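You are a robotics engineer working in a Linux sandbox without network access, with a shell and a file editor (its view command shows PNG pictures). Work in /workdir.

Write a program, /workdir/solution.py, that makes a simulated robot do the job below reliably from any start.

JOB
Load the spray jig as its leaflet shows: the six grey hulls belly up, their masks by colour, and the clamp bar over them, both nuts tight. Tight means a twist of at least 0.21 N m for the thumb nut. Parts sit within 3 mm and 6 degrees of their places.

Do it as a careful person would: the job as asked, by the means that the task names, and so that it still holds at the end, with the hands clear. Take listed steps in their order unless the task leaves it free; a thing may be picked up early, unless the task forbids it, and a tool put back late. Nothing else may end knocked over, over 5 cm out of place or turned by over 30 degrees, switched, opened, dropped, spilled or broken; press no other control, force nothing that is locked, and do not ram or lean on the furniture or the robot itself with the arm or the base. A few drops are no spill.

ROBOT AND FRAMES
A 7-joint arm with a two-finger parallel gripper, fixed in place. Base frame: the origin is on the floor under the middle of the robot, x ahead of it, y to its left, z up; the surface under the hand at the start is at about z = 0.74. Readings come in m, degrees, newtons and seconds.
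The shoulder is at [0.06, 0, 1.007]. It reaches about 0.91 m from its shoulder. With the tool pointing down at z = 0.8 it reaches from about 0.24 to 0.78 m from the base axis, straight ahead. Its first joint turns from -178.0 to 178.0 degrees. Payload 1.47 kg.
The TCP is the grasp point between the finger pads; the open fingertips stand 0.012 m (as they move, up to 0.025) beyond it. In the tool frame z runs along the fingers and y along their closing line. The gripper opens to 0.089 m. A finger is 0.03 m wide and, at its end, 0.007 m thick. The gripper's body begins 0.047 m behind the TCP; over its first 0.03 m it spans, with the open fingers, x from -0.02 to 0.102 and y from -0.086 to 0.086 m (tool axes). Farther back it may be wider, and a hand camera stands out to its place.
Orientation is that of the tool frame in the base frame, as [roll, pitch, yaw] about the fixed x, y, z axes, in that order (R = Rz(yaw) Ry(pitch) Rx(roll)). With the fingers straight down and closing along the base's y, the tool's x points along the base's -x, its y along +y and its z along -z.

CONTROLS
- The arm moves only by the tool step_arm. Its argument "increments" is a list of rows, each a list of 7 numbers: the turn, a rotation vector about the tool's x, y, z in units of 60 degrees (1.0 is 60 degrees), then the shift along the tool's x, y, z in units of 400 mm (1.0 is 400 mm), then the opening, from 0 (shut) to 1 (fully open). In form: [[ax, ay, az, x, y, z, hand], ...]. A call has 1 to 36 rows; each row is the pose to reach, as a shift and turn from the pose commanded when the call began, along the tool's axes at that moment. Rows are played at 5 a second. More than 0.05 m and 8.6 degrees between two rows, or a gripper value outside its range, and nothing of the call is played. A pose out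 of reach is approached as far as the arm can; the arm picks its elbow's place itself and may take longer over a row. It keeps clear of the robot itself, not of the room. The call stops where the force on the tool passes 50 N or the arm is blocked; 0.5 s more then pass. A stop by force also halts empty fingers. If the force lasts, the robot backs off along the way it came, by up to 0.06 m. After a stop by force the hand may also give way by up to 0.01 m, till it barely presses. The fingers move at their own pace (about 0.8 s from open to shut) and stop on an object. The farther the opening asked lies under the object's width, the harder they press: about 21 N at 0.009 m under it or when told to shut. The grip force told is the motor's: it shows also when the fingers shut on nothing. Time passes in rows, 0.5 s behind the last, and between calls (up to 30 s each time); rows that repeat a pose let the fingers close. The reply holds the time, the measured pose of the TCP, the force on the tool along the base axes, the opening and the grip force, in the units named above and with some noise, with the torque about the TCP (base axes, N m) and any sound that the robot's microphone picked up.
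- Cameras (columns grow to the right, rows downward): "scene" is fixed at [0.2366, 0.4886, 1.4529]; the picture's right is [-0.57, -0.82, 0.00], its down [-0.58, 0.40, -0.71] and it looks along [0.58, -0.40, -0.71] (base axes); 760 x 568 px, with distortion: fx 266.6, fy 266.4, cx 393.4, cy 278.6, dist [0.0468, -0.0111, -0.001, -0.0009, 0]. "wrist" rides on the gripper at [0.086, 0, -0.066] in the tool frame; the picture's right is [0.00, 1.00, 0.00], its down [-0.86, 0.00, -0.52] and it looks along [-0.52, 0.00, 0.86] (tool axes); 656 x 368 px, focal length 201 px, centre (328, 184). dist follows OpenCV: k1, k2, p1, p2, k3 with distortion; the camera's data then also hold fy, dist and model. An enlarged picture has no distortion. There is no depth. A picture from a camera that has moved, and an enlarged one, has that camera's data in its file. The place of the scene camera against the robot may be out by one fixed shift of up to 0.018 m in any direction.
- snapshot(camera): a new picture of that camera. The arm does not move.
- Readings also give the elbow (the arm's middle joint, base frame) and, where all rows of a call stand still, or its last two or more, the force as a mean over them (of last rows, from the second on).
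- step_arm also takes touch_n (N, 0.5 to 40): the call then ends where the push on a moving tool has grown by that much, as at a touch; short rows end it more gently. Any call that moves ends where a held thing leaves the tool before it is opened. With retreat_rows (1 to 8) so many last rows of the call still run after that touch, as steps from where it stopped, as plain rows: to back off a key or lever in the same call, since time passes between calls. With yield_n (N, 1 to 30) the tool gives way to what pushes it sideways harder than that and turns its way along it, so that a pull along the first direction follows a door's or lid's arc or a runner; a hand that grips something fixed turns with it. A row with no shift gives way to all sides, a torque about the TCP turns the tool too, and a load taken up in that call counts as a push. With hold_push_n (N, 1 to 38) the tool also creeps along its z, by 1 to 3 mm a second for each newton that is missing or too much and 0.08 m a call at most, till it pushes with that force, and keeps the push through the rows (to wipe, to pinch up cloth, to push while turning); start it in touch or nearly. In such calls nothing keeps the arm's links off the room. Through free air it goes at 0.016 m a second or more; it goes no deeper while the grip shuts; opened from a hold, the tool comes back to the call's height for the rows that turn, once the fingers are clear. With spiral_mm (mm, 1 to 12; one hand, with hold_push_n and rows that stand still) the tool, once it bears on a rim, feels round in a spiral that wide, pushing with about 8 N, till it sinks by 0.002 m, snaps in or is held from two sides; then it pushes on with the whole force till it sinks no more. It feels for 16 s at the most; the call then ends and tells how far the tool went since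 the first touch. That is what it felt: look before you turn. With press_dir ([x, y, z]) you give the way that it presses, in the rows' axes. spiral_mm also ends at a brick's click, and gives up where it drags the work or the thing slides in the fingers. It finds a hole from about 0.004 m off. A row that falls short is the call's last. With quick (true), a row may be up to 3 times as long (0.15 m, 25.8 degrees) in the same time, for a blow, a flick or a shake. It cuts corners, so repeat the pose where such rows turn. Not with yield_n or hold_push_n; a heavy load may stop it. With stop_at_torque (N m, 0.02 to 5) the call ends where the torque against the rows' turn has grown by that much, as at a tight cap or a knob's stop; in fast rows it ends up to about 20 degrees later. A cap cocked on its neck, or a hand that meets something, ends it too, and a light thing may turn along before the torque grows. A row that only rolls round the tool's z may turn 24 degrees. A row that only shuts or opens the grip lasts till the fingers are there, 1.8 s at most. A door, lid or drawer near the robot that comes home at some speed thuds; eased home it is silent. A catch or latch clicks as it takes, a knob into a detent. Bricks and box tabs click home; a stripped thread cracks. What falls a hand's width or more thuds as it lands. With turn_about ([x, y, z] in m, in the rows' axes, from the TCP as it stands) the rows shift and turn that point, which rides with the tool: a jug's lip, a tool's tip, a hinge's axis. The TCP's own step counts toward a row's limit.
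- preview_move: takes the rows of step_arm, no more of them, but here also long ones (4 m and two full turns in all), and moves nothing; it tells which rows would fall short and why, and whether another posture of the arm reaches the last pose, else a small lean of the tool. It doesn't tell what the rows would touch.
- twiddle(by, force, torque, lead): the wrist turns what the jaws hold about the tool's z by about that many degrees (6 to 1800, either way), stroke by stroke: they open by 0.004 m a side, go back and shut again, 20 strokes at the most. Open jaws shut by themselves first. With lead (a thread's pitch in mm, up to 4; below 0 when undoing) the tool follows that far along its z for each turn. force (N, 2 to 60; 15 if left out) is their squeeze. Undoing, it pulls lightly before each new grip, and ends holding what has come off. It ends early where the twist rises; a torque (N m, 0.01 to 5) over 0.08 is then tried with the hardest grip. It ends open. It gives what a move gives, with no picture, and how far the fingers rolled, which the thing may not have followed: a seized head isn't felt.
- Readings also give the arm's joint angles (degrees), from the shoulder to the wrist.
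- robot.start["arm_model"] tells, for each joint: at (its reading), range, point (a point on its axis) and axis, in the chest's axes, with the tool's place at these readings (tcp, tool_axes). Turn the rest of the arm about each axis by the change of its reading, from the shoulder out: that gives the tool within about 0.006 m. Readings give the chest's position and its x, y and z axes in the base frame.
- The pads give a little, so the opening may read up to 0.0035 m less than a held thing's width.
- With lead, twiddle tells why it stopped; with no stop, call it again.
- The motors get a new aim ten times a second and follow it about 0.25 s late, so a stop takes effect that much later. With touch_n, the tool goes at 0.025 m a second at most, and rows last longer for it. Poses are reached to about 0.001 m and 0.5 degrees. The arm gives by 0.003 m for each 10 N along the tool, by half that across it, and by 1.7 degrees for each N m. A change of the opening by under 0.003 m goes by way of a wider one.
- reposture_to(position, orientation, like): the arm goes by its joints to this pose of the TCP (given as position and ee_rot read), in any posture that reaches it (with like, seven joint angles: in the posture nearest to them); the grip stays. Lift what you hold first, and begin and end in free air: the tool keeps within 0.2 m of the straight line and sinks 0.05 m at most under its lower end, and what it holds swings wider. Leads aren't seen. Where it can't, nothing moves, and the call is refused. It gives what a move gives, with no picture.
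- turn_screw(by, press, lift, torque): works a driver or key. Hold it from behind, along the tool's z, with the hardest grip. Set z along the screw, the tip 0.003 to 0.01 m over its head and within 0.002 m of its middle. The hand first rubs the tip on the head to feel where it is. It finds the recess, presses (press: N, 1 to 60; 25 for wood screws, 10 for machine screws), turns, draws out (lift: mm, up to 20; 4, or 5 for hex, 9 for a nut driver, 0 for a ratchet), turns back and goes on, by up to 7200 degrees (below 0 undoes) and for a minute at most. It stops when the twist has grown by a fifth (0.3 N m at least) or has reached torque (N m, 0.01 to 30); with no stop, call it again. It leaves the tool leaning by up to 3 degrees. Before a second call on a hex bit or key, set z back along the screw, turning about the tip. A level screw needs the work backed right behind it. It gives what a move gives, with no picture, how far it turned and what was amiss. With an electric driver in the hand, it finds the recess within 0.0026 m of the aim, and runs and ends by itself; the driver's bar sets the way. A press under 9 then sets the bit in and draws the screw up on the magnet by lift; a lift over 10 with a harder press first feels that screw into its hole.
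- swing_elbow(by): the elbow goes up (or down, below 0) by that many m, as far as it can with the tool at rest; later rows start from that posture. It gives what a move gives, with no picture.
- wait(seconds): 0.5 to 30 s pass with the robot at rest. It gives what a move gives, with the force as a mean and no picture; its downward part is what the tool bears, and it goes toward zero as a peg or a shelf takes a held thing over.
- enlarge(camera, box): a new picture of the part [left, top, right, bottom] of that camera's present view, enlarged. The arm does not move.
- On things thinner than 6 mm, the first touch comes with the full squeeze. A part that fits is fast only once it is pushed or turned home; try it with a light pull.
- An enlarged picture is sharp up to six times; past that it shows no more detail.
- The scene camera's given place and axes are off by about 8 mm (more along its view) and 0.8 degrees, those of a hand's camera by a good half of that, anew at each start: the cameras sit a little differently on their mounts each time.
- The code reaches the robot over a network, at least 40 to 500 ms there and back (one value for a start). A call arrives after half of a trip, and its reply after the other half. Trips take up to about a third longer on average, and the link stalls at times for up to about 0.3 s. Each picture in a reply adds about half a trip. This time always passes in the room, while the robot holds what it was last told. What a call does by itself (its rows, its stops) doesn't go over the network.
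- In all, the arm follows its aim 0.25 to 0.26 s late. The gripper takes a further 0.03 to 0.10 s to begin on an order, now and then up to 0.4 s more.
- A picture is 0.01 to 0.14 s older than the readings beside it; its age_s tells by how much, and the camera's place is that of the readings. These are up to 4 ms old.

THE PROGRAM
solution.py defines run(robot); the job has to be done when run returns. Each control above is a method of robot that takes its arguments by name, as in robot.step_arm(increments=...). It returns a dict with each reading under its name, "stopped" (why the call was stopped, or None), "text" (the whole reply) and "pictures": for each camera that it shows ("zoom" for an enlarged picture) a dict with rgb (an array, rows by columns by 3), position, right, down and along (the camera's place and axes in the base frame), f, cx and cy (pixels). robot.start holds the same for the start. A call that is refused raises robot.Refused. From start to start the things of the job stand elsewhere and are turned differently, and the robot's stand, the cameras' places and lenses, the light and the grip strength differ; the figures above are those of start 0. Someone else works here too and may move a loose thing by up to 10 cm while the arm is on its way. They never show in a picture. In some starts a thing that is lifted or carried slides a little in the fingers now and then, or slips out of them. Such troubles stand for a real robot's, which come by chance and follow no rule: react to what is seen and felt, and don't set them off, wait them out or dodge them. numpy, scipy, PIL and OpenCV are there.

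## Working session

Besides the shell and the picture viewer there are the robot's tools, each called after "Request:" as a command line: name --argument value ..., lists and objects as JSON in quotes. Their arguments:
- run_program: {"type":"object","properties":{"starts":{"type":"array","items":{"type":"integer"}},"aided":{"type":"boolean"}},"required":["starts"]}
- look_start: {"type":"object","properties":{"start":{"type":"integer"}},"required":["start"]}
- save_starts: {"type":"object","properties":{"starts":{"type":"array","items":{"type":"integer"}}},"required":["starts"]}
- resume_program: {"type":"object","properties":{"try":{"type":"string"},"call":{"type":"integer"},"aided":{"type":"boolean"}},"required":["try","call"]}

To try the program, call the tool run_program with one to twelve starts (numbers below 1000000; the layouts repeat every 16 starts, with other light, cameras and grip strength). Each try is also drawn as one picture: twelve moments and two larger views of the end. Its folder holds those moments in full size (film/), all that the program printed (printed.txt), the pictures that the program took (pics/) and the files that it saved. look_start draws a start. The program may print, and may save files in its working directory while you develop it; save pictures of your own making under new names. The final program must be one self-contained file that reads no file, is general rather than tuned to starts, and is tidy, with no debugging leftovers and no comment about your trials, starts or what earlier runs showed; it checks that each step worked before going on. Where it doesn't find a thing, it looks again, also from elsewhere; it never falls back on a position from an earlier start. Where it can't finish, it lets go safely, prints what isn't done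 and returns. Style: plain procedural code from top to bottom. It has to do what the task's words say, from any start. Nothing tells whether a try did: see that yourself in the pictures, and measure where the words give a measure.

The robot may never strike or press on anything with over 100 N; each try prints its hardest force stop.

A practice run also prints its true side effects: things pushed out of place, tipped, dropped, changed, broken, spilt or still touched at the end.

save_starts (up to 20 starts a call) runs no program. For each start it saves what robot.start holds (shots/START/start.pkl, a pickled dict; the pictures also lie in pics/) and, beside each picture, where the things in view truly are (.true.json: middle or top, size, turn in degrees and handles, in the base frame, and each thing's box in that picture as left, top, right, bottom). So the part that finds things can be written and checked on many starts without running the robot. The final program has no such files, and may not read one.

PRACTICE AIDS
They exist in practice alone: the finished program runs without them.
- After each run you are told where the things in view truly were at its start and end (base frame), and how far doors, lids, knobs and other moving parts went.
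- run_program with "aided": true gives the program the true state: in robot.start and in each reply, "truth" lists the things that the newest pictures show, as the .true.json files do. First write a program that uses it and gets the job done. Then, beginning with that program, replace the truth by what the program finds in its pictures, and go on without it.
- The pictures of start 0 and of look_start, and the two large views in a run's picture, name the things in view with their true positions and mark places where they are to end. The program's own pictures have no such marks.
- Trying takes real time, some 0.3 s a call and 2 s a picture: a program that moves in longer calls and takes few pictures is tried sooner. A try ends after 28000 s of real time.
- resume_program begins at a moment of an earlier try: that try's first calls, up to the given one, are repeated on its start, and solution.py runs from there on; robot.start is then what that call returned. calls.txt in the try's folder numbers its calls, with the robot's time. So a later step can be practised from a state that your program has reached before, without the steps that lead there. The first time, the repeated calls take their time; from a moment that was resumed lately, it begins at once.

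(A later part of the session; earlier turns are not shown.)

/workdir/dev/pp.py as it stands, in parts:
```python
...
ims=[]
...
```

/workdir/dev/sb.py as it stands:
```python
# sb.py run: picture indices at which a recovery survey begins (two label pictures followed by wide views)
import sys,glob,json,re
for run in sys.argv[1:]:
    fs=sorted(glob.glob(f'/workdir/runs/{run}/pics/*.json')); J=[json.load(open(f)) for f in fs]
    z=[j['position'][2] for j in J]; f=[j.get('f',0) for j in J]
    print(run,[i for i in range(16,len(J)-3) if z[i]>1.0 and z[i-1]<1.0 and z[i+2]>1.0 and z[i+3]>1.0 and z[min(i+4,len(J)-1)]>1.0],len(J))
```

Request:
run_program --starts '[412,413,414,415,416,417,418,419,420,421,422,423]'

```text
start 412: the program ran to its end; ended at 1911 s after 734 calls; force stops 0; side effects: none; picture: runs/045_start412/film.png
truly, at the start (base frame, m): spray jig middle [0.363, 0.377, 0.775], turned -45.0 degrees; primed hull middle [0.068, 0.487, 0.749], turned 54.0 degrees; primed hull middle [0.011, 0.56, 0.749], turned 74.0 degrees; primed hull middle [0.133, 0.588, 0.749], turned -36.0 degrees; primed hull middle [0.155, 0.676, 0.749], turned -50.0 degrees; primed hull middle [0.236, 0.687, 0.749], turned -40.0 degrees; primed hull middle [0.276, 0.759, 0.749], turned -52.0 degrees; spray mask middle [0.614, 0.122, 0.754], turned -48.0 degrees; spray mask middle [0.499, 0.032, 0.754], turned -44.0 degrees; spray mask middle [0.55, 0.086, 0.754], turned -41.0 degrees; spray mask middle [0.719, 0.222, 0.754], turned -50.0 degrees; spray mask middle [0.763, 0.289, 0.754], turned -45.0 degrees; spray mask middle [0.647, 0.18, 0.754], turned -45.0 degrees; clamp bar middle [0.285, 0.299, 0.758], turned -45.0 degrees; spacer sleeve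 middle [0.14, 0.313, 0.758], turned -41.0 degrees; thick washer middle [0.229, 0.279, 0.755], turned 135.0 degrees
truly, at the end (base frame, m): spray jig middle [0.362, 0.376, 0.775], turned -45.0 degrees; primed hull middle [0.34, 0.399, 0.761], turned 45.0 degrees; primed hull middle [0.384, 0.353, 0.761], turned 45.0 degrees; primed hull middle [0.474, 0.262, 0.761], turned 45.0 degrees; primed hull middle [0.43, 0.309, 0.761], turned 45.0 degrees; primed hull middle [0.294, 0.444, 0.761], turned 45.0 degrees; primed hull middle [0.248, 0.489, 0.761], turned 45.0 degrees; spray mask middle [0.248, 0.489, 0.775], turned 45.0 degrees; spray mask middle [0.385, 0.353, 0.775], turned 45.0 degrees; spray mask middle [0.475, 0.262, 0.775], turned 45.0 degrees; spray mask middle [0.293, 0.444, 0.775], turned 45.0 degrees; spray mask middle [0.429, 0.308, 0.775], turned 45.0 degrees; spray mask middle [0.339, 0.398, 0.775], turned 45.0 degrees; clamp bar middle [0.361, 0.376, 0.793], turned -45.0 degrees; spacer sleeve middle [0.212, 0.527, 0.77], turned -55.0 degrees; thumb nut middle [0.212, 0.526, 0.807], turned 11.0 degrees
Setback: a hull is not where it was thought to be.
The jig is loaded and both nuts are tight.

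start 413: the program ran to its end; ended at 2149 s after 831 calls; force stops 0; side effects: none; picture: runs/045_start413/film.png
truly, at the start (base frame, m): spray jig middle [0.423, -0.04, 0.775], turned -90.0 degrees; primed hull middle [0.254, 0.318, 0.749], turned -115.0 degrees; primed hull middle [0.341, 0.336, 0.749], turned -94.0 degrees; primed hull middle [0.42, 0.33, 0.749], turned -83.0 degrees; primed hull middle [0.491, 0.318, 0.749], turned -83.0 degrees; primed hull middle [0.56, 0.282, 0.749], turned -93.0 degrees; primed hull middle [0.635, 0.348, 0.749], turned 72.0 degrees; spray mask middle [0.405, -0.444, 0.754], turned -82.0 degrees; spray mask middle [0.236, -0.361, 0.754], turned 90.0 degrees; spray mask middle [0.313, -0.373, 0.754], turned 103.0 degrees; spray mask middle [0.561, -0.379, 0.754], turned -90.0 degrees; spray mask middle [0.634, -0.337, 0.754], turned 96.0 degrees; spray mask middle [0.495, -0.356, 0.754], turned -94.0 degrees; clamp bar middle [0.312, -0.035, 0.758], turned -88.0 degrees; spacer sleeve middle [0.265, 0.153, 0.764], turned -167.0 degrees; thick washer middle [0.257, -0.012, 0.755], turned 92.0 degrees
truly, at the end (base frame, m): spray jig middle [0.422, -0.04, 0.775], turned -90.0 degrees; primed hull middle [0.42, 0.056, 0.761], turned 0.0 degrees; primed hull middle [0.422, -0.072, 0.761], turned 0.0 degrees; primed hull middle [0.422, -0.2, 0.761], turned 1.0 degrees; primed hull middle [0.422, -0.136, 0.761], turned 0.0 degrees; primed hull middle [0.422, -0.008, 0.761], turned 0.0 degrees; primed hull middle [0.42, 0.119, 0.761], turned 0.0 degrees; spray mask middle [0.422, 0.12, 0.775], turned 0.0 degrees; spray mask middle [0.423, -0.072, 0.775], turned -180.0 degrees; spray mask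 middle [0.423, -0.2, 0.775], turned -180.0 degrees; spray mask middle [0.422, 0.056, 0.775], turned 0.0 degrees; spray mask middle [0.423, -0.136, 0.775], turned -180.0 degrees; spray mask middle [0.422, -0.008, 0.775], turned 0.0 degrees; clamp bar middle [0.422, -0.04, 0.793], turned -90.0 degrees; spacer sleeve middle [0.422, 0.172, 0.77], turned 178.0 degrees; spacer sleeve middle [0.422, -0.252, 0.77], turned -15.0 degrees
Setback: a hull is not where it was thought to be.
Setback: a move was cut short: stopped in row 8: the held thing left the tool; the commanded pose is now the measured one.
Setback: a move was cut short: stopped in row 21: the held thing left the tool; the commanded pose is now the measured one.
Setback: a move was cut short: stopped in row 1: the held thing left the tool; the commanded pose is now the measured one.
The jig is loaded and both nuts are tight.

start 414: the program ran to its end; ended at 1405 s after 620 calls; force stops 0; side effects: none; picture: runs/045_start414/film.png
truly, at the start (base frame, m): spray jig middle [0.469, 0.271, 0.775], turned -45.0 degrees; primed hull middle [0.131, 0.409, 0.749], turned -49.0 degrees; primed hull middle [0.19, 0.445, 0.749], turned -44.0 degrees; primed hull middle [0.24, 0.496, 0.749], turned -40.0 degrees; primed hull middle [0.29, 0.54, 0.749], turned -37.0 degrees; primed hull middle [0.338, 0.585, 0.749], turned -45.0 degrees; primed hull middle [0.378, 0.66, 0.749], turned -31.0 degrees; spray mask middle [0.703, 0.023, 0.754], turned -48.0 degrees; spray mask middle [0.608, -0.106, 0.754], turned -39.0 degrees; spray mask middle [0.635, -0.017, 0.754], turned -52.0 degrees; spray mask middle [0.803, 0.124, 0.754], turned -46.0 degrees; spray mask middle [0.853, 0.176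, 0.754], turned 136.0 degrees; spray mask middle [0.74, 0.086, 0.754], turned -44.0 degrees; clamp bar middle [0.391, 0.193, 0.758], turned -45.0 degrees; spacer sleeve middle [0.108, 0.341, 0.758], turned -52.0 degrees; thick washer middle [0.335, 0.173, 0.755], turned 135.0 degrees
truly, at the end (base frame, m): spray jig middle [0.469, 0.271, 0.775], turned -45.0 degrees; primed hull middle [0.401, 0.34, 0.761], turned 45.0 degrees; primed hull middle [0.492, 0.248, 0.761], turned 45.0 degrees; primed hull middle [0.581, 0.157, 0.761], turned 45.0 degrees; primed hull middle [0.537, 0.203, 0.761], turned 45.0 degrees; primed hull middle [0.446, 0.294, 0.761], turned 45.0 degrees; primed hull middle [0.356, 0.385, 0.761], turned 45.0 degrees; spray mask middle [0.356, 0.385, 0.775], turned 45.0 degrees; spray mask middle [0.491, 0.248, 0.775], turned 45.0 degrees; spray mask middle [0.582, 0.158, 0.775], turned 45.0 degrees; spray mask middle [0.401, 0.339, 0.775], turned -135.0 degrees; spray mask middle [0.537, 0.203, 0.775], turned 45.0 degrees; spray mask middle [0.446, 0.294, 0.775], turned 45.0 degrees; clamp bar middle [0.469, 0.27, 0.793], turned -45.0 degrees; spacer sleeve middle [0.319, 0.42, 0.77], turned -53.0 degrees; spacer sleeve middle [0.618, 0.12, 0.77], turned -135.0 degrees
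Setback: a hull is not where it was thought to be.
The jig is loaded and both nuts are tight.

start 415: the program ran to its end; ended at 1684 s after 717 calls; force stops 0; side effects: none; picture: runs/045_start415/film.png
truly, at the start (base frame, m): spray jig middle [0.473, -0.09, 0.775], turned -90.0 degrees; primed hull middle [0.31, 0.301, 0.749], turned -72.0 degrees; primed hull middle [0.392, 0.227, 0.749], turned -93.0 degrees; primed hull middle [0.461, 0.245, 0.749], turned -88.0 degrees; primed hull middle [0.528, 0.289, 0.749], turned -90.0 degrees; primed hull middle [0.607, 0.197, 0.749], turned -99.0 degrees; primed hull middle [0.68, 0.235, 0.749], turned -88.0 degrees; spray mask middle [0.461, -0.432, 0.754], turned -91.0 degrees; spray mask middle [0.325, -0.43, 0.754], turned -89.0 degrees; spray mask middle [0.395, -0.43, 0.754], turned -88.0 degrees; spray mask middle [0.605, -0.43, 0.754], turned -91.0 degrees; spray mask middle [0.684, -0.421, 0.754], turned -76.0 degrees; spray mask middle [0.531, -0.416, 0.754], turned -86.0 degrees; clamp bar middle [0.36, -0.113, 0.758], turned -93.0 degrees; spacer sleeve middle [0.309, 0.181, 0.758], turned 52.0 degrees; thick washer middle [0.307, -0.085, 0.755], turned 87.0 degrees
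truly, at the end (base frame, m): spray jig middle [0.473, -0.09, 0.775], turned -90.0 degrees; primed hull middle [0.473, -0.058, 0.761], turned 0.0 degrees; primed hull middle [0.473, -0.122, 0.761], turned 0.0 degrees; primed hull middle [0.472, -0.249, 0.761], turned 0.0 degrees; primed hull middle [0.473, -0.186, 0.761], turned 0.0 degrees; primed hull middle [0.472, 0.006, 0.761], turned 0.0 degrees; primed hull middle [0.474, 0.07, 0.761], turned 1.0 degrees; spray mask middle [0.473, 0.07, 0.775], turned 0.0 degrees; spray mask middle [0.473, -0.122, 0.775], turned 0.0 degrees; spray mask middle [0.473, -0.25, 0.775], turned 0.0 degrees; spray mask middle [0.473, 0.006, 0.775], turned 0.0 degrees; spray mask middle [0.473, -0.186, 0.775], turned 0.0 degrees; spray mask middle [0.473, -0.058, 0.775], turned 0.0 degrees; clamp bar middle [0.473, -0.091, 0.793], turned -90.0 degrees; spacer sleeve middle [0.474, 0.122, 0.77], turned 50.0 degrees; thumb nut middle [0.473, 0.122, 0.807], turned 107.0 degrees
Setback: a move was cut short: stopped in row 7: the held thing left the tool; the commanded pose is now the measured one.
Setback: a move was cut short: stopped in row 8: the held thing left the tool; the commanded pose is now the measured one.
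Setback: a move was cut short: stopped in row 7: the held thing left the tool; the commanded pose is now the measured one.
The jig is loaded and both nuts are tight.

start 416: the program ran to its end; ended at 1644 s after 725 calls; force stops 0; side effects: none; picture: runs/045_start416/film.png
truly, at the start (base frame, m): spray jig middle [0.423, 0.01, 0.775], turned -90.0 degrees; primed hull middle [0.257, 0.346, 0.749], turned -100.0 degrees; primed hull middle [0.335, 0.372, 0.749], turned -78.0 degrees; primed hull middle [0.416, 0.393, 0.749], turned -94.0 degrees; primed hull middle [0.495, 0.38, 0.749], turned -92.0 degrees; primed hull middle [0.555, 0.345, 0.749], turned -91.0 degrees; primed hull middle [0.632, 0.369, 0.749], turned 113.0 degrees; spray mask middle [0.419, -0.334, 0.754], turned -92.0 degrees; spray mask middle [0.269, -0.306, 0.754], turned -101.0 degrees; spray mask middle [0.344, -0.325, 0.754], turned -91.0 degrees; spray mask middle [0.55, -0.355, 0.754], turned -89.0 degrees; spray mask middle [0.635, -0.322, 0.754], turned -85.0 degrees; spray mask middle [0.485, -0.33, 0.754], turned -90.0 degrees; clamp bar middle [0.313, 0.01, 0.758], turned -90.0 degrees; spacer sleeve middle [0.355, 0.274, 0.758], turned 92.0 degrees; thick washer middle [0.259, 0.035, 0.755], turned 90.0 degrees
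truly, at the end (base frame, m): spray jig middle [0.423, 0.01, 0.775], turned -90.0 degrees; primed hull middle [0.424, 0.106, 0.761], turned 0.0 degrees; primed hull middle [0.423, -0.022, 0.761], turned 0.0 degrees; primed hull middle [0.424, -0.15, 0.761], turned 0.0 degrees; primed hull middle [0.424, -0.086, 0.761], turned 0.0 degrees; primed hull middle [0.424, 0.042, 0.761], turned 0.0 degrees; primed hull middle [0.423, 0.17, 0.761], turned 0.0 degrees; spray mask middle [0.423, 0.17, 0.775], turned 0.0 degrees; spray mask middle [0.423, -0.022, 0.775], turned 0.0 degrees; spray mask middle [0.423, -0.15, 0.775], turned 0.0 degrees; spray mask middle [0.423, 0.106, 0.775], turned 0.0 degrees; spray mask middle [0.423, -0.086, 0.775], turned 0.0 degrees; spray mask middle [0.423, 0.042, 0.775], turned 0.0 degrees; clamp bar middle [0.424, 0.009, 0.793], turned -90.0 degrees; spacer sleeve middle [0.423, 0.222, 0.77], turned 79.0 degrees; spacer sleeve middle [0.423, -0.202, 0.77], turned -82.0 degrees
Setback: the fingers did not meet the hull.
The jig is loaded and both nuts are tight.

start 417: the program ran to its end; ended at 1600 s after 687 calls; force stops 0; side effects: none; picture: runs/045_start417/film.png
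truly, at the start (base frame, m): spray jig middle [0.473, 0.01, 0.775], turned -90.0 degrees; primed hull middle [0.31, 0.326, 0.749], turned -99.0 degrees; primed hull middle [0.386, 0.341, 0.749], turned -105.0 degrees; primed hull middle [0.465, 0.328, 0.749], turned -91.0 degrees; primed hull middle [0.535, 0.329, 0.749], turned -79.0 degrees; primed hull middle [0.607, 0.361, 0.749], turned -84.0 degrees; primed hull middle [0.685, 0.346, 0.749], turned 92.0 degrees; spray mask middle [0.46, -0.325, 0.754], turned 91.0 degrees; spray mask middle [0.299, -0.279, 0.754], turned -91.0 degrees; spray mask middle [0.369, -0.327, 0.754], turned -85.0 degrees; spray mask middle [0.603, -0.304, 0.754], turned -94.0 degrees; spray mask middle [0.674, -0.337, 0.754], turned -90.0 degrees; spray mask middle [0.524, -0.334, 0.754], turned -89.0 degrees; clamp bar middle [0.367, 0.009, 0.758], turned -89.0 degrees; spacer sleeve middle [0.266, -0.025, 0.758], turned -41.0 degrees; thick washer middle [0.313, 0.033, 0.755], turned 91.0 degrees
truly, at the end (base frame, m): spray jig middle [0.471, 0.01, 0.775], turned -90.0 degrees; primed hull middle [0.471, 0.106, 0.761], turned 0.0 degrees; primed hull middle [0.471, -0.022, 0.761], turned 0.0 degrees; primed hull middle [0.472, -0.149, 0.761], turned 0.0 degrees; primed hull middle [0.471, -0.085, 0.761], turned 0.0 degrees; primed hull middle [0.471, 0.042, 0.761], turned 0.0 degrees; primed hull middle [0.471, 0.17, 0.761], turned 0.0 degrees; spray mask middle [0.471, 0.17, 0.775], turned -180.0 degrees; spray mask middle [0.472, -0.022, 0.775], turned 0.0 degrees; spray mask middle [0.472, -0.15, 0.775], turned 0.0 degrees; spray mask middle [0.472, 0.107, 0.775], turned 0.0 degrees; spray mask middle [0.471, -0.086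, 0.775], turned 0.0 degrees; spray mask middle [0.472, 0.043, 0.775], turned 0.0 degrees; clamp bar middle [0.472, 0.011, 0.793], turned -90.0 degrees; spacer sleeve middle [0.471, 0.222, 0.77], turned -10.0 degrees; spacer sleeve middle [0.471, -0.201, 0.77], turned 142.0 degrees
The jig is loaded and both nuts are tight.

start 418: the program ran to its end; ended at 1354 s after 648 calls; force stops 0; side effects: none; picture: runs/045_start418/film.png
truly, at the start (base frame, m): spray jig middle [0.398, 0.342, 0.775], turned -45.0 degrees; primed hull middle [0.04, 0.471, 0.749], turned 158.0 degrees; primed hull middle [0.09, 0.535, 0.749], turned -40.0 degrees; primed hull middle [0.174, 0.547, 0.749], turned -36.0 degrees; primed hull middle [0.248, 0.616, 0.749], turned -31.0 degrees; primed hull middle [0.304, 0.678, 0.749], turned 137.0 degrees; primed hull middle [0.314, 0.762, 0.749], turned 135.0 degrees; spray mask middle [0.628, 0.101, 0.754], turned -50.0 degrees; spray mask middle [0.532, -0.007, 0.754], turned -51.0 degrees; spray mask middle [0.583, 0.046, 0.754], turned -43.0 degrees; spray mask middle [0.714, 0.215, 0.754], turned -43.0 degrees; spray mask middle [0.756, 0.273, 0.754], turned 130.0 degrees; spray mask middle [0.682, 0.145, 0.754], turned -45.0 degrees; clamp bar middle [0.32, 0.264, 0.758], turned -45.0 degrees; spacer sleeve middle [0.083, 0.366, 0.758], turned -66.0 degrees; thick washer middle [0.264, 0.243, 0.755], turned 135.0 degrees
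truly, at the end (base frame, m): spray jig middle [0.398, 0.341, 0.775], turned -45.0 degrees; primed hull middle [0.375, 0.363, 0.761], turned 45.0 degrees; primed hull middle [0.465, 0.273, 0.761], turned 45.0 degrees; primed hull middle [0.511, 0.228, 0.761], turned 45.0 degrees; primed hull middle [0.42, 0.318, 0.761], turned 45.0 degrees; primed hull middle [0.33, 0.408, 0.761], turned 45.0 degrees; primed hull middle [0.285, 0.455, 0.761], turned 45.0 degrees; spray mask middle [0.284, 0.454, 0.775], turned 45.0 degrees; spray mask middle [0.421, 0.319, 0.775], turned 45.0 degrees; spray mask middle [0.511, 0.227, 0.775], turned 45.0 degrees; spray mask middle [0.33, 0.409, 0.775], turned 45.0 degrees; spray mask middle [0.466, 0.273, 0.775], turned -135.0 degrees; spray mask middle [0.375, 0.363, 0.775], turned 45.0 degrees; clamp bar middle [0.398, 0.341, 0.793], turned -45.0 degrees; thumb nut middle [0.248, 0.491, 0.807], turned -117.0 degrees; thumb nut middle [0.547, 0.191, 0.807], turned -165.0 degrees
The jig is loaded and both nuts are tight.

start 419: the program ran to its end; ended at 1397 s after 612 calls; force stops 0; side effects: none; picture: runs/045_start419/film.png
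truly, at the start (base frame, m): spray jig middle [0.433, 0.306, 0.775], turned -45.0 degrees; primed hull middle [0.112, 0.401, 0.749], turned -35.0 degrees; primed hull middle [0.162, 0.478, 0.749], turned -48.0 degrees; primed hull middle [0.166, 0.561, 0.749], turned -48.0 degrees; primed hull middle [0.268, 0.571, 0.749], turned -43.0 degrees; primed hull middle [0.29, 0.636, 0.749], turned -46.0 degrees; primed hull middle [0.365, 0.676, 0.749], turned 169.0 degrees; spray mask middle [0.671, 0.05, 0.754], turned -41.0 degrees; spray mask middle [0.527, -0.042, 0.754], turned -54.0 degrees; spray mask middle [0.598, 0.008, 0.754], turned 139.0 degrees; spray mask middle [0.767, 0.159, 0.754], turned -46.0 degrees; spray mask middle [0.83, 0.197, 0.754], turned -39.0 degrees; spray mask middle [0.731, 0.094, 0.754], turned -42.0 degrees; clamp bar middle [0.356, 0.228, 0.758], turned -45.0 degrees; spacer sleeve middle [0.057, 0.478, 0.758], turned -134.0 degrees; thick washer middle [0.3, 0.208, 0.755], turned 135.0 degrees
truly, at the end (base frame, m): spray jig middle [0.433, 0.306, 0.775], turned -45.0 degrees; primed hull middle [0.366, 0.374, 0.761], turned 45.0 degrees; primed hull middle [0.502, 0.239, 0.761], turned 45.0 degrees; primed hull middle [0.547, 0.193, 0.761], turned 45.0 degrees; primed hull middle [0.456, 0.284, 0.761], turned 45.0 degrees; primed hull middle [0.41, 0.328, 0.761], turned 45.0 degrees; primed hull middle [0.32, 0.419, 0.761], turned 45.0 degrees; spray mask middle [0.32, 0.42, 0.775], turned 45.0 degrees; spray mask middle [0.456, 0.283, 0.775], turned 45.0 degrees; spray mask middle [0.547, 0.193, 0.775], turned -135.0 degrees; spray mask middle [0.365, 0.373, 0.775], turned 45.0 degrees; spray mask middle [0.501, 0.238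, 0.775], turned -135.0 degrees; spray mask middle [0.411, 0.329, 0.775], turned 45.0 degrees; clamp bar middle [0.433, 0.305, 0.793], turned -45.0 degrees; spacer sleeve middle [0.283, 0.456, 0.77], turned -164.0 degrees; spacer sleeve middle [0.583, 0.155, 0.77], turned -11.0 degrees
Setback: a move was cut short: stopped in row 8: the held thing left the tool; the commanded pose is now the measured one.
The jig is loaded and both nuts are tight.

start 420: the program ran to its end; ended at 1399 s after 674 calls; force stops 0; side effects: none; picture: runs/045_start420/film.png
truly, at the start (base frame, m): spray jig middle [0.433, 0.377, 0.775], turned -45.0 degrees; primed hull middle [0.07, 0.529, 0.749], turned -62.0 degrees; primed hull middle [0.139, 0.573, 0.749], turned -46.0 degrees; primed hull middle [0.191, 0.608, 0.749], turned -44.0 degrees; primed hull middle [0.232, 0.658, 0.749], turned -40.0 degrees; primed hull middle [0.259, 0.737, 0.749], turned -46.0 degrees; primed hull middle [0.317, 0.787, 0.749], turned -64.0 degrees; spray mask middle [0.668, 0.131, 0.754], turned -47.0 degrees; spray mask middle [0.531, 0.047, 0.754], turned -49.0 degrees; spray mask middle [0.612, 0.085, 0.754], turned -42.0 degrees; spray mask middle [0.791, 0.221, 0.754], turned -35.0 degrees; spray mask middle [0.826, 0.292, 0.754], turned -45.0 degrees; spray mask middle [0.722, 0.17, 0.754], turned -47.0 degrees; clamp bar middle [0.356, 0.299, 0.758], turned -45.0 degrees; spacer sleeve middle [0.284, 0.592, 0.758], turned 35.0 degrees; thick washer middle [0.3, 0.279, 0.755], turned 135.0 degrees
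truly, at the end (base frame, m): spray jig middle [0.433, 0.376, 0.775], turned -45.0 degrees; primed hull middle [0.411, 0.4, 0.761], turned 45.0 degrees; primed hull middle [0.456, 0.355, 0.761], turned 45.0 degrees; primed hull middle [0.547, 0.264, 0.761], turned 45.0 degrees; primed hull middle [0.502, 0.309, 0.761], turned 45.0 degrees; primed hull middle [0.366, 0.445, 0.761], turned 45.0 degrees; primed hull middle [0.32, 0.489, 0.761], turned 45.0 degrees; spray mask middle [0.32, 0.49, 0.775], turned 45.0 degrees; spray mask middle [0.456, 0.354, 0.775], turned 45.0 degrees; spray mask middle [0.547, 0.264, 0.775], turned 45.0 degrees; spray mask middle [0.365, 0.445, 0.775], turned 45.0 degrees; spray mask middle [0.502, 0.309, 0.775], turned -135.0 degrees; spray mask middle [0.411, 0.399, 0.775], turned 45.0 degrees; clamp bar middle [0.433, 0.376, 0.793], turned -45.0 degrees; spacer sleeve middle [0.283, 0.527, 0.77], turned 20.0 degrees; spacer sleeve middle [0.583, 0.226, 0.77], turned -107.0 degrees
Setback: a move was cut short: stopped in row 2: the held thing left the tool; the commanded pose is now the measured one.
Setback: a move was cut short: stopped in row 11: the held thing left the tool; the commanded pose is now the measured one.
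The jig is loaded and both nuts are tight.

start 421: the program ran to its end; ended at 1873 s after 755 calls; force stops 0; side effects: none; picture: runs/045_start421/film.png
truly, at the start (base frame, m): spray jig middle [0.363, 0.377, 0.775], turned -45.0 degrees; primed hull middle [0.002, 0.505, 0.749], turned -42.0 degrees; primed hull middle [0.026, 0.568, 0.749], turned -45.0 degrees; primed hull middle [0.098, 0.581, 0.749], turned -44.0 degrees; primed hull middle [0.179, 0.635, 0.749], turned -21.0 degrees; primed hull middle [0.22, 0.71, 0.749], turned -48.0 degrees; primed hull middle [0.282, 0.75, 0.749], turned -44.0 degrees; spray mask middle [0.598, 0.131, 0.754], turned -47.0 degrees; spray mask middle [0.452, 0.048, 0.754], turned -43.0 degrees; spray mask middle [0.582, 0.011, 0.754], turned -46.0 degrees; spray mask middle [0.687, 0.237, 0.754], turned -41.0 degrees; spray mask middle [0.75, 0.295, 0.754], turned -39.0 degrees; spray mask middle [0.647, 0.18, 0.754], turned -45.0 degrees; clamp bar middle [0.265, 0.309, 0.758], turned -46.0 degrees; spacer sleeve middle [0.059, 0.666, 0.758], turned -43.0 degrees; thick washer middle [0.209, 0.289, 0.755], turned 134.0 degrees
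truly, at the end (base frame, m): spray jig middle [0.362, 0.377, 0.775], turned -45.0 degrees; primed hull middle [0.34, 0.4, 0.761], turned 45.0 degrees; primed hull middle [0.385, 0.354, 0.761], turned 45.0 degrees; primed hull middle [0.475, 0.263, 0.761], turned 45.0 degrees; primed hull middle [0.43, 0.308, 0.761], turned 45.0 degrees; primed hull middle [0.295, 0.445, 0.761], turned 45.0 degrees; primed hull middle [0.25, 0.49, 0.761], turned 45.0 degrees; spray mask middle [0.249, 0.49, 0.775], turned 45.0 degrees; spray mask middle [0.384, 0.354, 0.775], turned 45.0 degrees; spray mask middle [0.476, 0.263, 0.775], turned 45.0 degrees; spray mask middle [0.294, 0.445, 0.775], turned 45.0 degrees; spray mask middle [0.431, 0.309, 0.775], turned 45.0 degrees; spray mask middle [0.34, 0.399, 0.775], turned 45.0 degrees; clamp bar middle [0.363, 0.377, 0.793], turned -45.0 degrees; spacer sleeve middle [0.213, 0.527, 0.77], turned -73.0 degrees; spacer sleeve middle [0.512, 0.226, 0.77], turned 23.0 degrees
Setback: a move was cut short: stopped in row 10: the held thing left the tool; the commanded pose is now the measured one.
The jig is loaded and both nuts are tight.

start 422: the program ran to its end; ended at 1615 s after 768 calls; force stops 0; side effects: none; picture: runs/045_start422/film.png
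truly, at the start (base frame, m): spray jig middle [0.473, -0.04, 0.775], turned -90.0 degrees; primed hull middle [0.303, 0.325, 0.749], turned 58.0 degrees; primed hull middle [0.392, 0.312, 0.749], turned -88.0 degrees; primed hull middle [0.46, 0.296, 0.749], turned -91.0 degrees; primed hull middle [0.532, 0.339, 0.749], turned -94.0 degrees; primed hull middle [0.603, 0.242, 0.749], turned -75.0 degrees; primed hull middle [0.691, 0.302, 0.749], turned -91.0 degrees; spray mask middle [0.465, -0.38, 0.754], turned -92.0 degrees; spray mask middle [0.308, -0.373, 0.754], turned -85.0 degrees; spray mask middle [0.382, -0.359, 0.754], turned -93.0 degrees; spray mask middle [0.607, -0.393, 0.754], turned -89.0 degrees; spray mask middle [0.679, -0.361, 0.754], turned -83.0 degrees; spray mask middle [0.535, -0.38, 0.754], turned -90.0 degrees; clamp bar middle [0.363, -0.04, 0.758], turned -90.0 degrees; spacer sleeve middle [0.322, 0.216, 0.758], turned 130.0 degrees; thick washer middle [0.309, -0.015, 0.755], turned 90.0 degrees
truly, at the end (base frame, m): spray jig middle [0.472, -0.04, 0.775], turned -90.0 degrees; primed hull middle [0.473, -0.008, 0.761], turned 0.0 degrees; primed hull middle [0.473, -0.072, 0.761], turned 0.0 degrees; primed hull middle [0.473, -0.2, 0.761], turned 0.0 degrees; primed hull middle [0.471, -0.136, 0.761], turned 0.0 degrees; primed hull middle [0.472, 0.056, 0.761], turned 0.0 degrees; primed hull middle [0.472, 0.121, 0.761], turned 0.0 degrees; spray mask middle [0.472, 0.12, 0.775], turned 0.0 degrees; spray mask middle [0.473, -0.072, 0.775], turned 0.0 degrees; spray mask middle [0.472, -0.199, 0.775], turned 0.0 degrees; spray mask middle [0.472, 0.057, 0.775], turned 0.0 degrees; spray mask middle [0.472, -0.135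, 0.775], turned 0.0 degrees; spray mask middle [0.472, -0.007, 0.775], turned 0.0 degrees; clamp bar middle [0.473, -0.04, 0.793], turned -90.0 degrees; spacer sleeve middle [0.472, 0.173, 0.77], turned 130.0 degrees; spacer sleeve middle [0.472, -0.252, 0.77], turned 176.0 degrees
Setback: a move was cut short: stopped in row 9: the held thing left the tool; the commanded pose is now the measured one.
Setback: a move was cut short: stopped in row 12: the held thing left the tool; the commanded pose is now the measured one.
Setback: a mask is not where it was thought to be.
Setback: a move was cut short: stopped in row 9: the held thing left the tool; the commanded pose is now the measured one.
The jig is loaded and both nuts are tight.

start 423: the program ran to its end; ended at 2088 s after 838 calls; force stops 0; side effects: none; picture: runs/045_start423/film.png
truly, at the start (base frame, m): spray jig middle [0.469, 0.342, 0.775], turned -45.0 degrees; primed hull middle [0.151, 0.413, 0.749], turned 160.0 degrees; primed hull middle [0.158, 0.527, 0.749], turned 145.0 degrees; primed hull middle [0.251, 0.545, 0.749], turned -52.0 degrees; primed hull middle [0.292, 0.611, 0.749], turned -38.0 degrees; primed hull middle [0.301, 0.695, 0.749], turned -44.0 degrees; primed hull middle [0.383, 0.734, 0.749], turned -77.0 degrees; spray mask middle [0.73, 0.064, 0.754], turned 134.0 degrees; spray mask middle [0.597, -0.026, 0.754], turned -43.0 degrees; spray mask middle [0.645, 0.038, 0.754], turned -47.0 degrees; spray mask middle [0.798, 0.197, 0.754], turned -40.0 degrees; spray mask middle [0.86, 0.25, 0.754], turned -37.0 degrees; spray mask middle [0.742, 0.148, 0.754], turned -47.0 degrees; clamp bar middle [0.391, 0.264, 0.758], turned -45.0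 degrees; spacer sleeve middle [0.212, 0.444, 0.758], turned -153.0 degrees; thick washer middle [0.335, 0.243, 0.755], turned 135.0 degrees
truly, at the end (base frame, m): spray jig middle [0.469, 0.341, 0.775], turned -45.0 degrees; primed hull middle [0.447, 0.365, 0.761], turned 45.0 degrees; primed hull middle [0.491, 0.319, 0.761], turned 45.0 degrees; primed hull middle [0.582, 0.229, 0.761], turned 45.0 degrees; primed hull middle [0.537, 0.274, 0.761], turned 45.0 degrees; primed hull middle [0.402, 0.41, 0.761], turned 45.0 degrees; primed hull middle [0.355, 0.454, 0.761], turned 45.0 degrees; spray mask middle [0.355, 0.455, 0.775], turned -135.0 degrees; spray mask middle [0.491, 0.318, 0.775], turned 45.0 degrees; spray mask middle [0.581, 0.228, 0.775], turned 45.0 degrees; spray mask middle [0.401, 0.409, 0.775], turned 45.0 degrees; spray mask middle [0.536, 0.274, 0.775], turned 45.0 degrees; spray mask middle [0.446, 0.364, 0.775], turned 45.0 degrees; clamp bar middle [0.469, 0.342, 0.793], turned -45.0 degrees; spacer sleeve middle [0.319, 0.492, 0.77], turned -138.0 degrees; thumb nut middle [0.319, 0.492, 0.807], turned 100.0 degrees
Setback: a move was cut short: stopped in row 12: the held thing left the tool; the commanded pose is now the measured one.
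Setback: a mask is not where it was thought to be.
Setback: a nut is not where it was thought to be.
Setback: a move was cut short: stopped in row 14: the held thing left the tool; the commanded pose is now the measured one.
Setback: a move was cut short: stopped in row 8: the held thing left the tool; the commanded pose is now the measured one.
The jig is loaded and both nuts are tight.
```

```bash
cd /workdir; ls runs/045_start412 runs/045_start412/film; ls runs/045_start412/pics | tail -6; python -c "
from PIL import Image
print(Image.open('runs/045_start412/film.png').size)
import glob
for f in sorted(glob.glob('runs/045_start412/film/*.png'))[-3:]: print(f,Image.open(f).size)"; cat dev/pp.py
```

```text
runs/045_start412:
calls.txt
film
film.png
pics
printed.txt
solution.py

runs/045_start412/film:
00_0s.png
01_56s.png
02_110s.png
03_177s.png
04_309s.png
05_426s.png
06_664s.png
07_871s.png
08_1074s.png
09_1355s.png
10_1613s.png
11_1911s.png
792_zoom.json
792_zoom.png
796_zoom.json
796_zoom.png
797_zoom.json
797_zoom.png
(1280, 1000)
runs/045_start412/film/09_1355s.png (640, 400)
runs/045_start412/film/10_1613s.png (640, 400)
runs/045_start412/film/11_1911s.png (640, 400)
# pp.py cols scale run:idx,idx (negative indices into the sorted pictures)
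exec(open('/workdir/dev/h.py').read())
ims=[]
for a in sys.argv[3:]:
    run,ns=a.split(':'); fs=sorted(glob.glob(f'/workdir/runs/{run}/pics/*.png'))
    for n in ns.split(','):
        f=fs[int(n)]; im=cv2.resize(cv2.imread(f)[...,::-1],None,fx=float(sys.argv[2]),fy=float(sys.argv[2]),interpolation=cv2.INTER_AREA).copy()
        cv2.putText(im,run[-3:]+' '+n+' '+os.path.basename(f)[:3],(3,14),0,.5,(255,255,0),1); ims.append(im)
show(tile(ims,int(sys.argv[1])))
```

View /workdir/runs/045_start423/film.png

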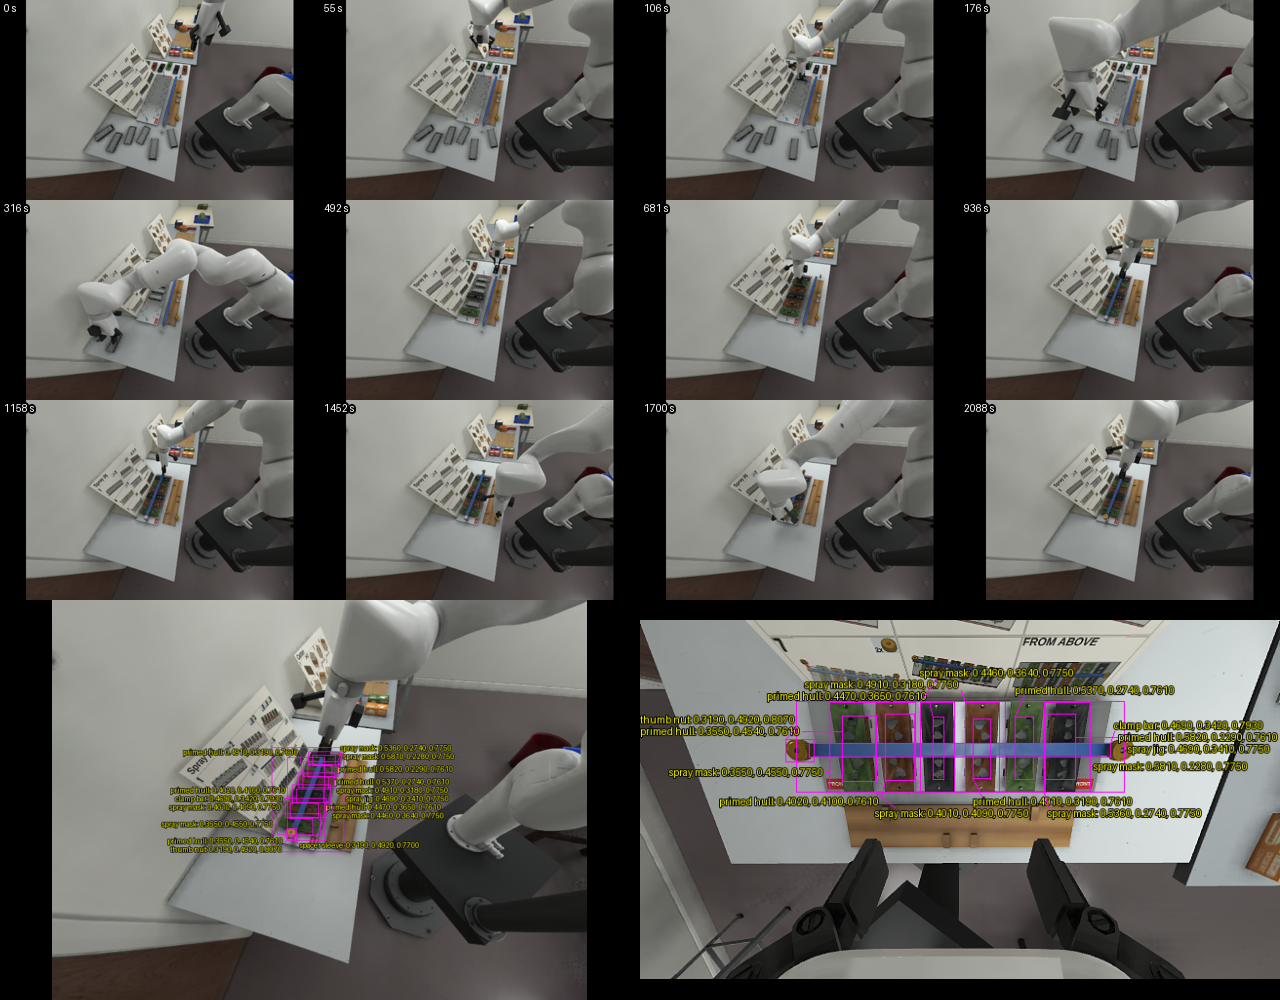

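```bash
cd /workdir; cat > dev/ends.py <<'E'
import sys,glob,cv2,numpy as np
run=sys.argv[1]; ims=[]
for d in sorted(glob.glob(f'/workdir/runs/{run}_start*')):
    im=cv2.imread(d+'/film.png')[625:865,720:1200].copy()
    cv2.putText(im,d[-3:],(3,16),0,.6,(0,0,255),2); ims.append(im)
while len(ims)%3: ims.append(ims[0]*0)
cv2.imwrite('/workdir/v1.png',np.vstack([np.hstack(ims[i:i+3]) for i in range(0,len(ims),3)]))
E
python dev/ends.py 045; python dev/pp.py 6 0.38 $(for s in $(seq 412 423); do echo 045_start$s:-3,-2,-1; done)
```

```text
(no output)
```

View /workdir/v1.png

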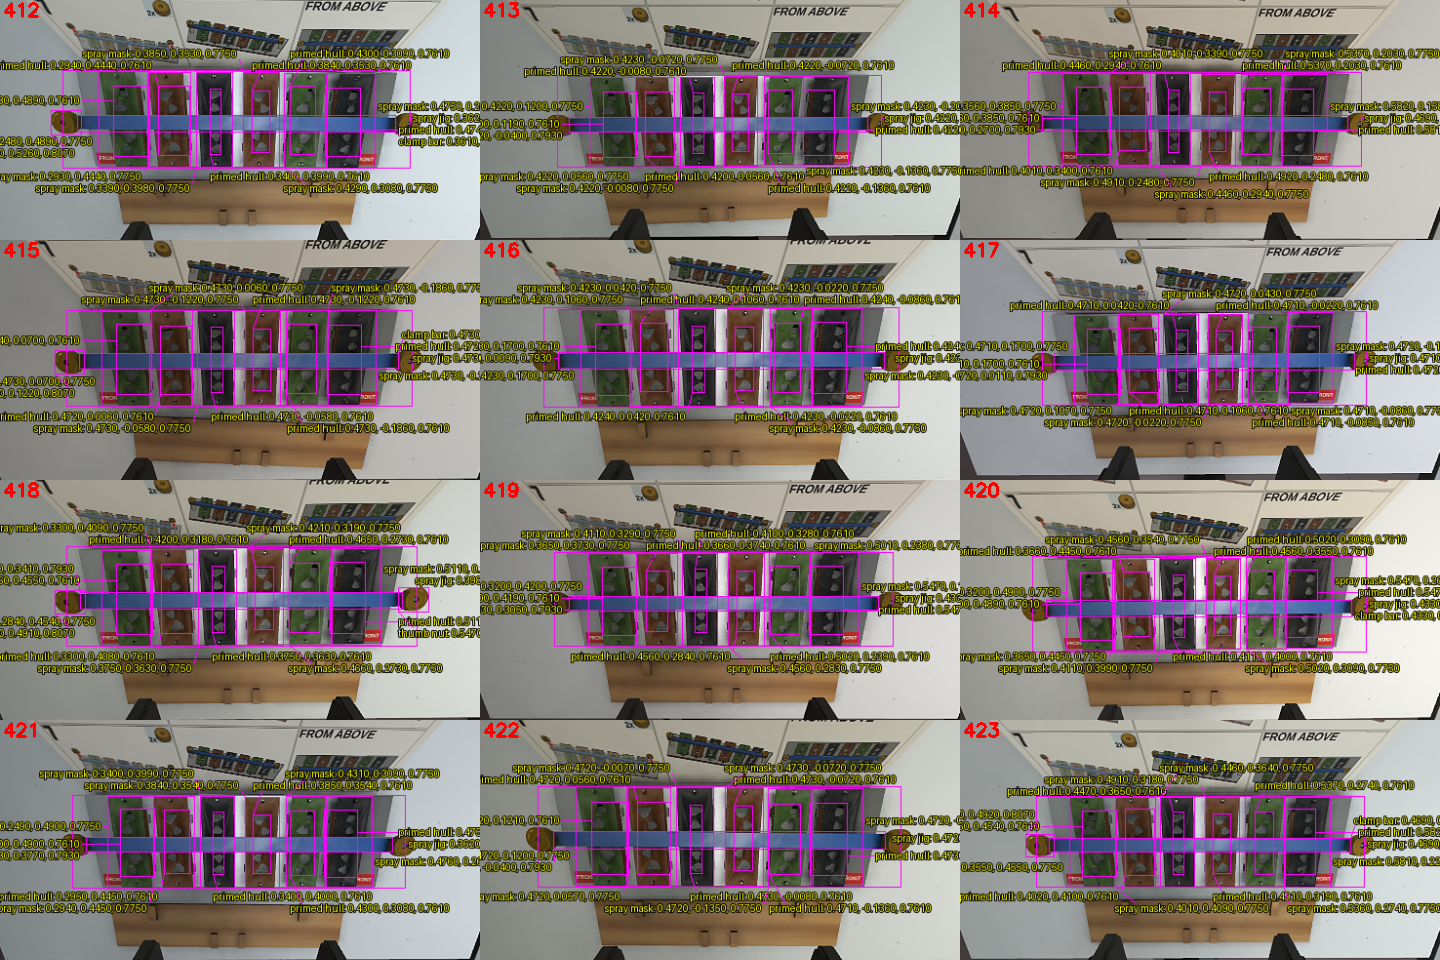

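View /workdir/v.png

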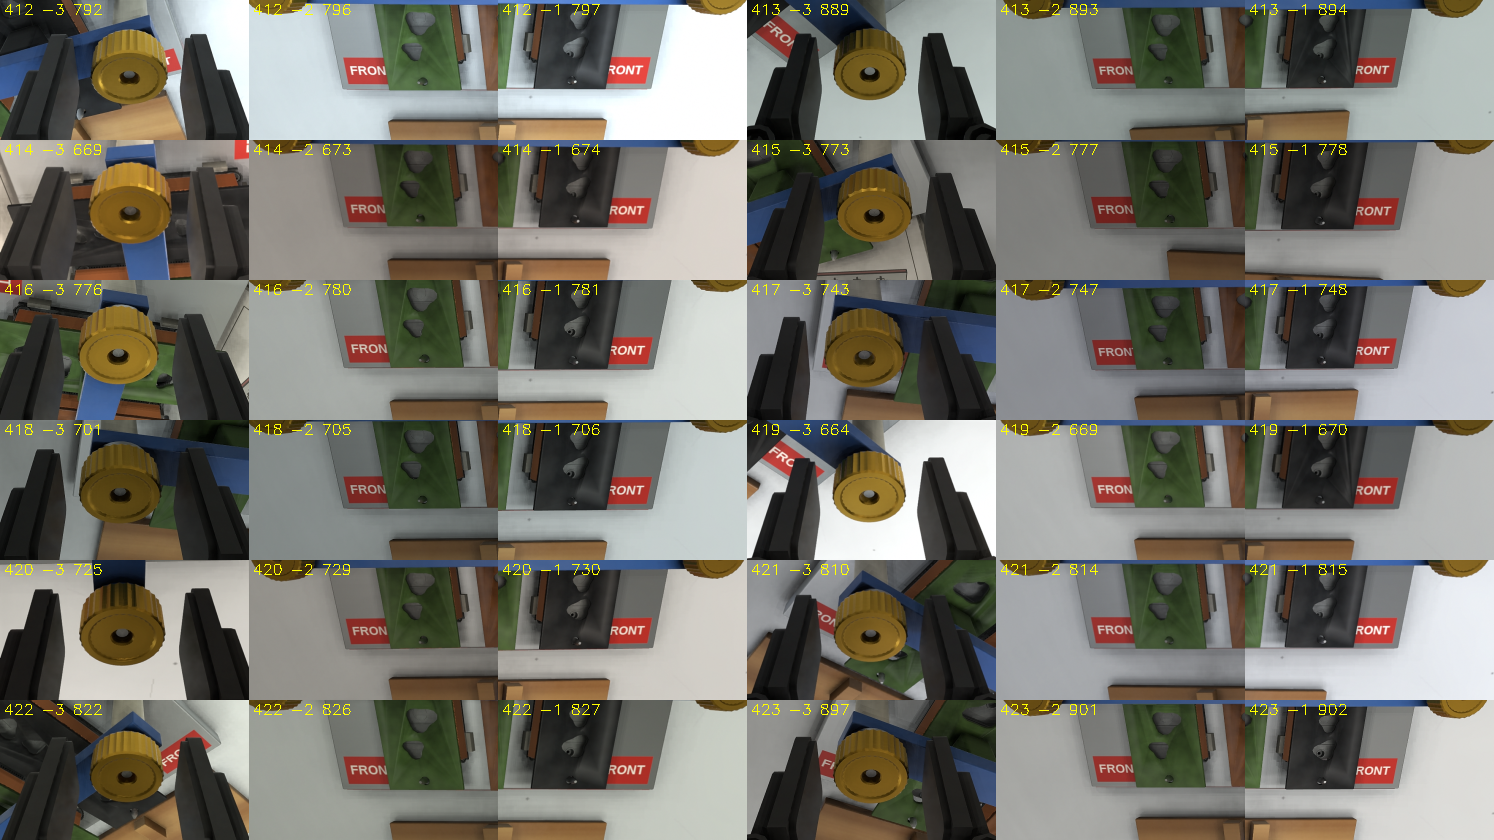

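```bash
cd /workdir; python dev/sb.py 045_start416 045_start412 045_start414 045_start423; for s in $(seq 412 423); do echo -n "$s:$(grep -c twiddle runs/045_start$s/calls.txt) "; done; echo; grep -c "left the tool" runs/045_start*/printed.txt | tr '\n' ' '
```

```text
045_start416 [31] 133
045_start412 [24] 133
045_start414 [] 125
045_start423 [18, 62, 98, 126, 134] 164
412:4 413:3 414:3 415:2 416:4 417:6 418:3 419:2 420:2 421:3 422:2 423:5 
runs/045_start412/printed.txt:0 runs/045_start413/printed.txt:3 runs/045_start414/printed.txt:0 runs/045_start415/printed.txt:3 runs/045_start416/printed.txt:0 runs/045_start417/printed.txt:0 runs/045_start418/printed.txt:0 runs/045_start419/printed.txt:1 runs/045_start420/printed.txt:2 runs/045_start421/printed.txt:1 runs/045_start422/printed.txt:3 runs/045_start423/printed.txt:3 
```

```bash
cd /workdir; python dev/pp.py 3 0.72 045_start416:12,25,26,27,28,31,32,33,34
```

```text
(no output)
```

View /workdir/v.png

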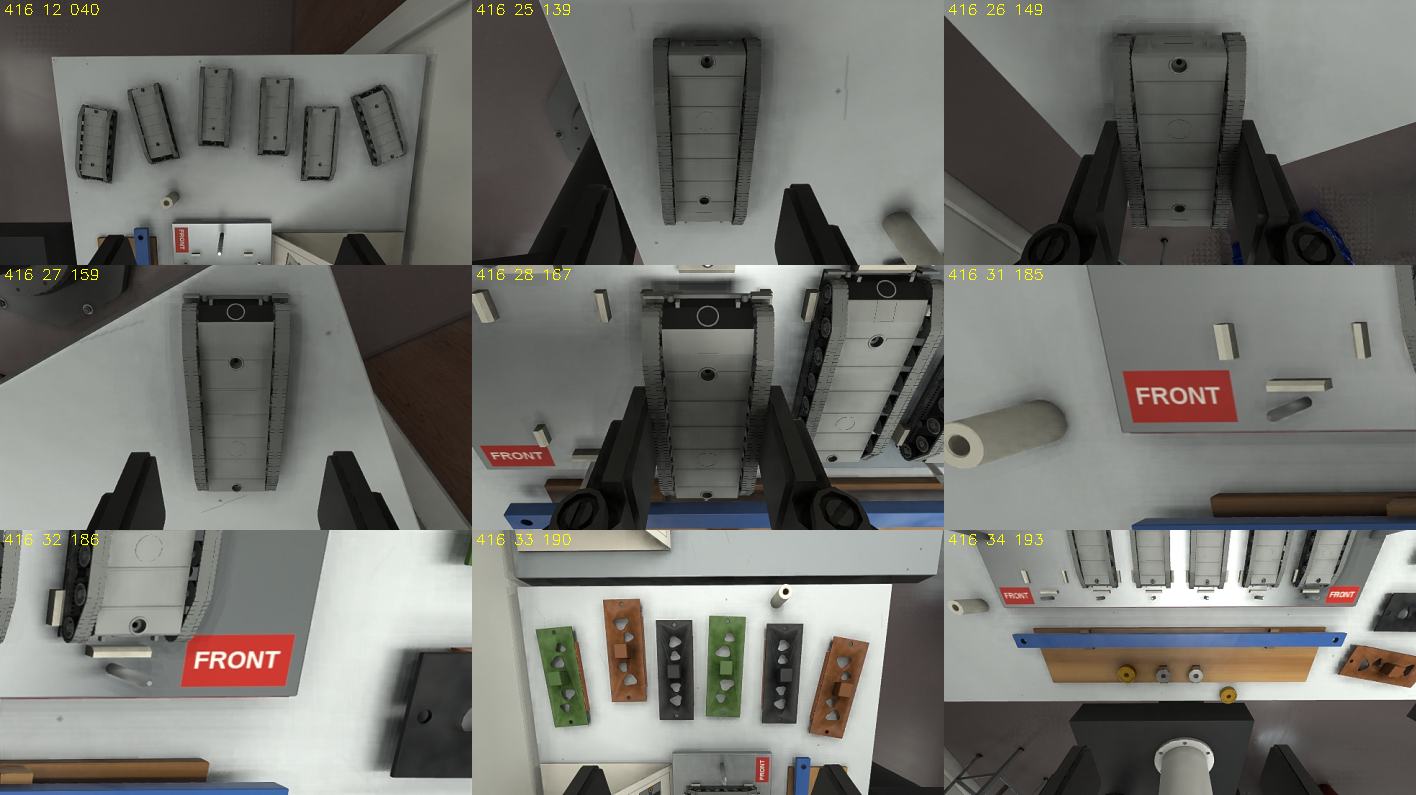

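```bash
cd /workdir; python dev/pp.py 3 0.72 045_start416:11,30,35,37,38,39; python - <<'E'
import glob,os
fs=sorted(glob.glob('/workdir/runs/045_start416/pics/*.png')); print([os.path.basename(f)[:3] for f in fs[28:42]])
E
sed -n 160,176p runs/045_start416/calls.txt
```

```text
['167', '175', '178', '185', '186', '190', '193', '197', '200', '203', '212', '219', '222', '223']
160 309.5 s step_arm
161 309.6 s enlarge
162 322.9 s step_arm
163 323.7 s step_arm
164 323.9 s enlarge
165 335.8 s step_arm
166 336.7 s step_arm
167 336.8 s enlarge
168 350.3 s step_arm
169 351.1 s step_arm
170 351.3 s enlarge
171 377.7 s step_arm
172 377.8 s enlarge
173 379.4 s step_arm
174 381.4 s step_arm
175 382.3 s step_arm
176 383.1 s step_arm
```

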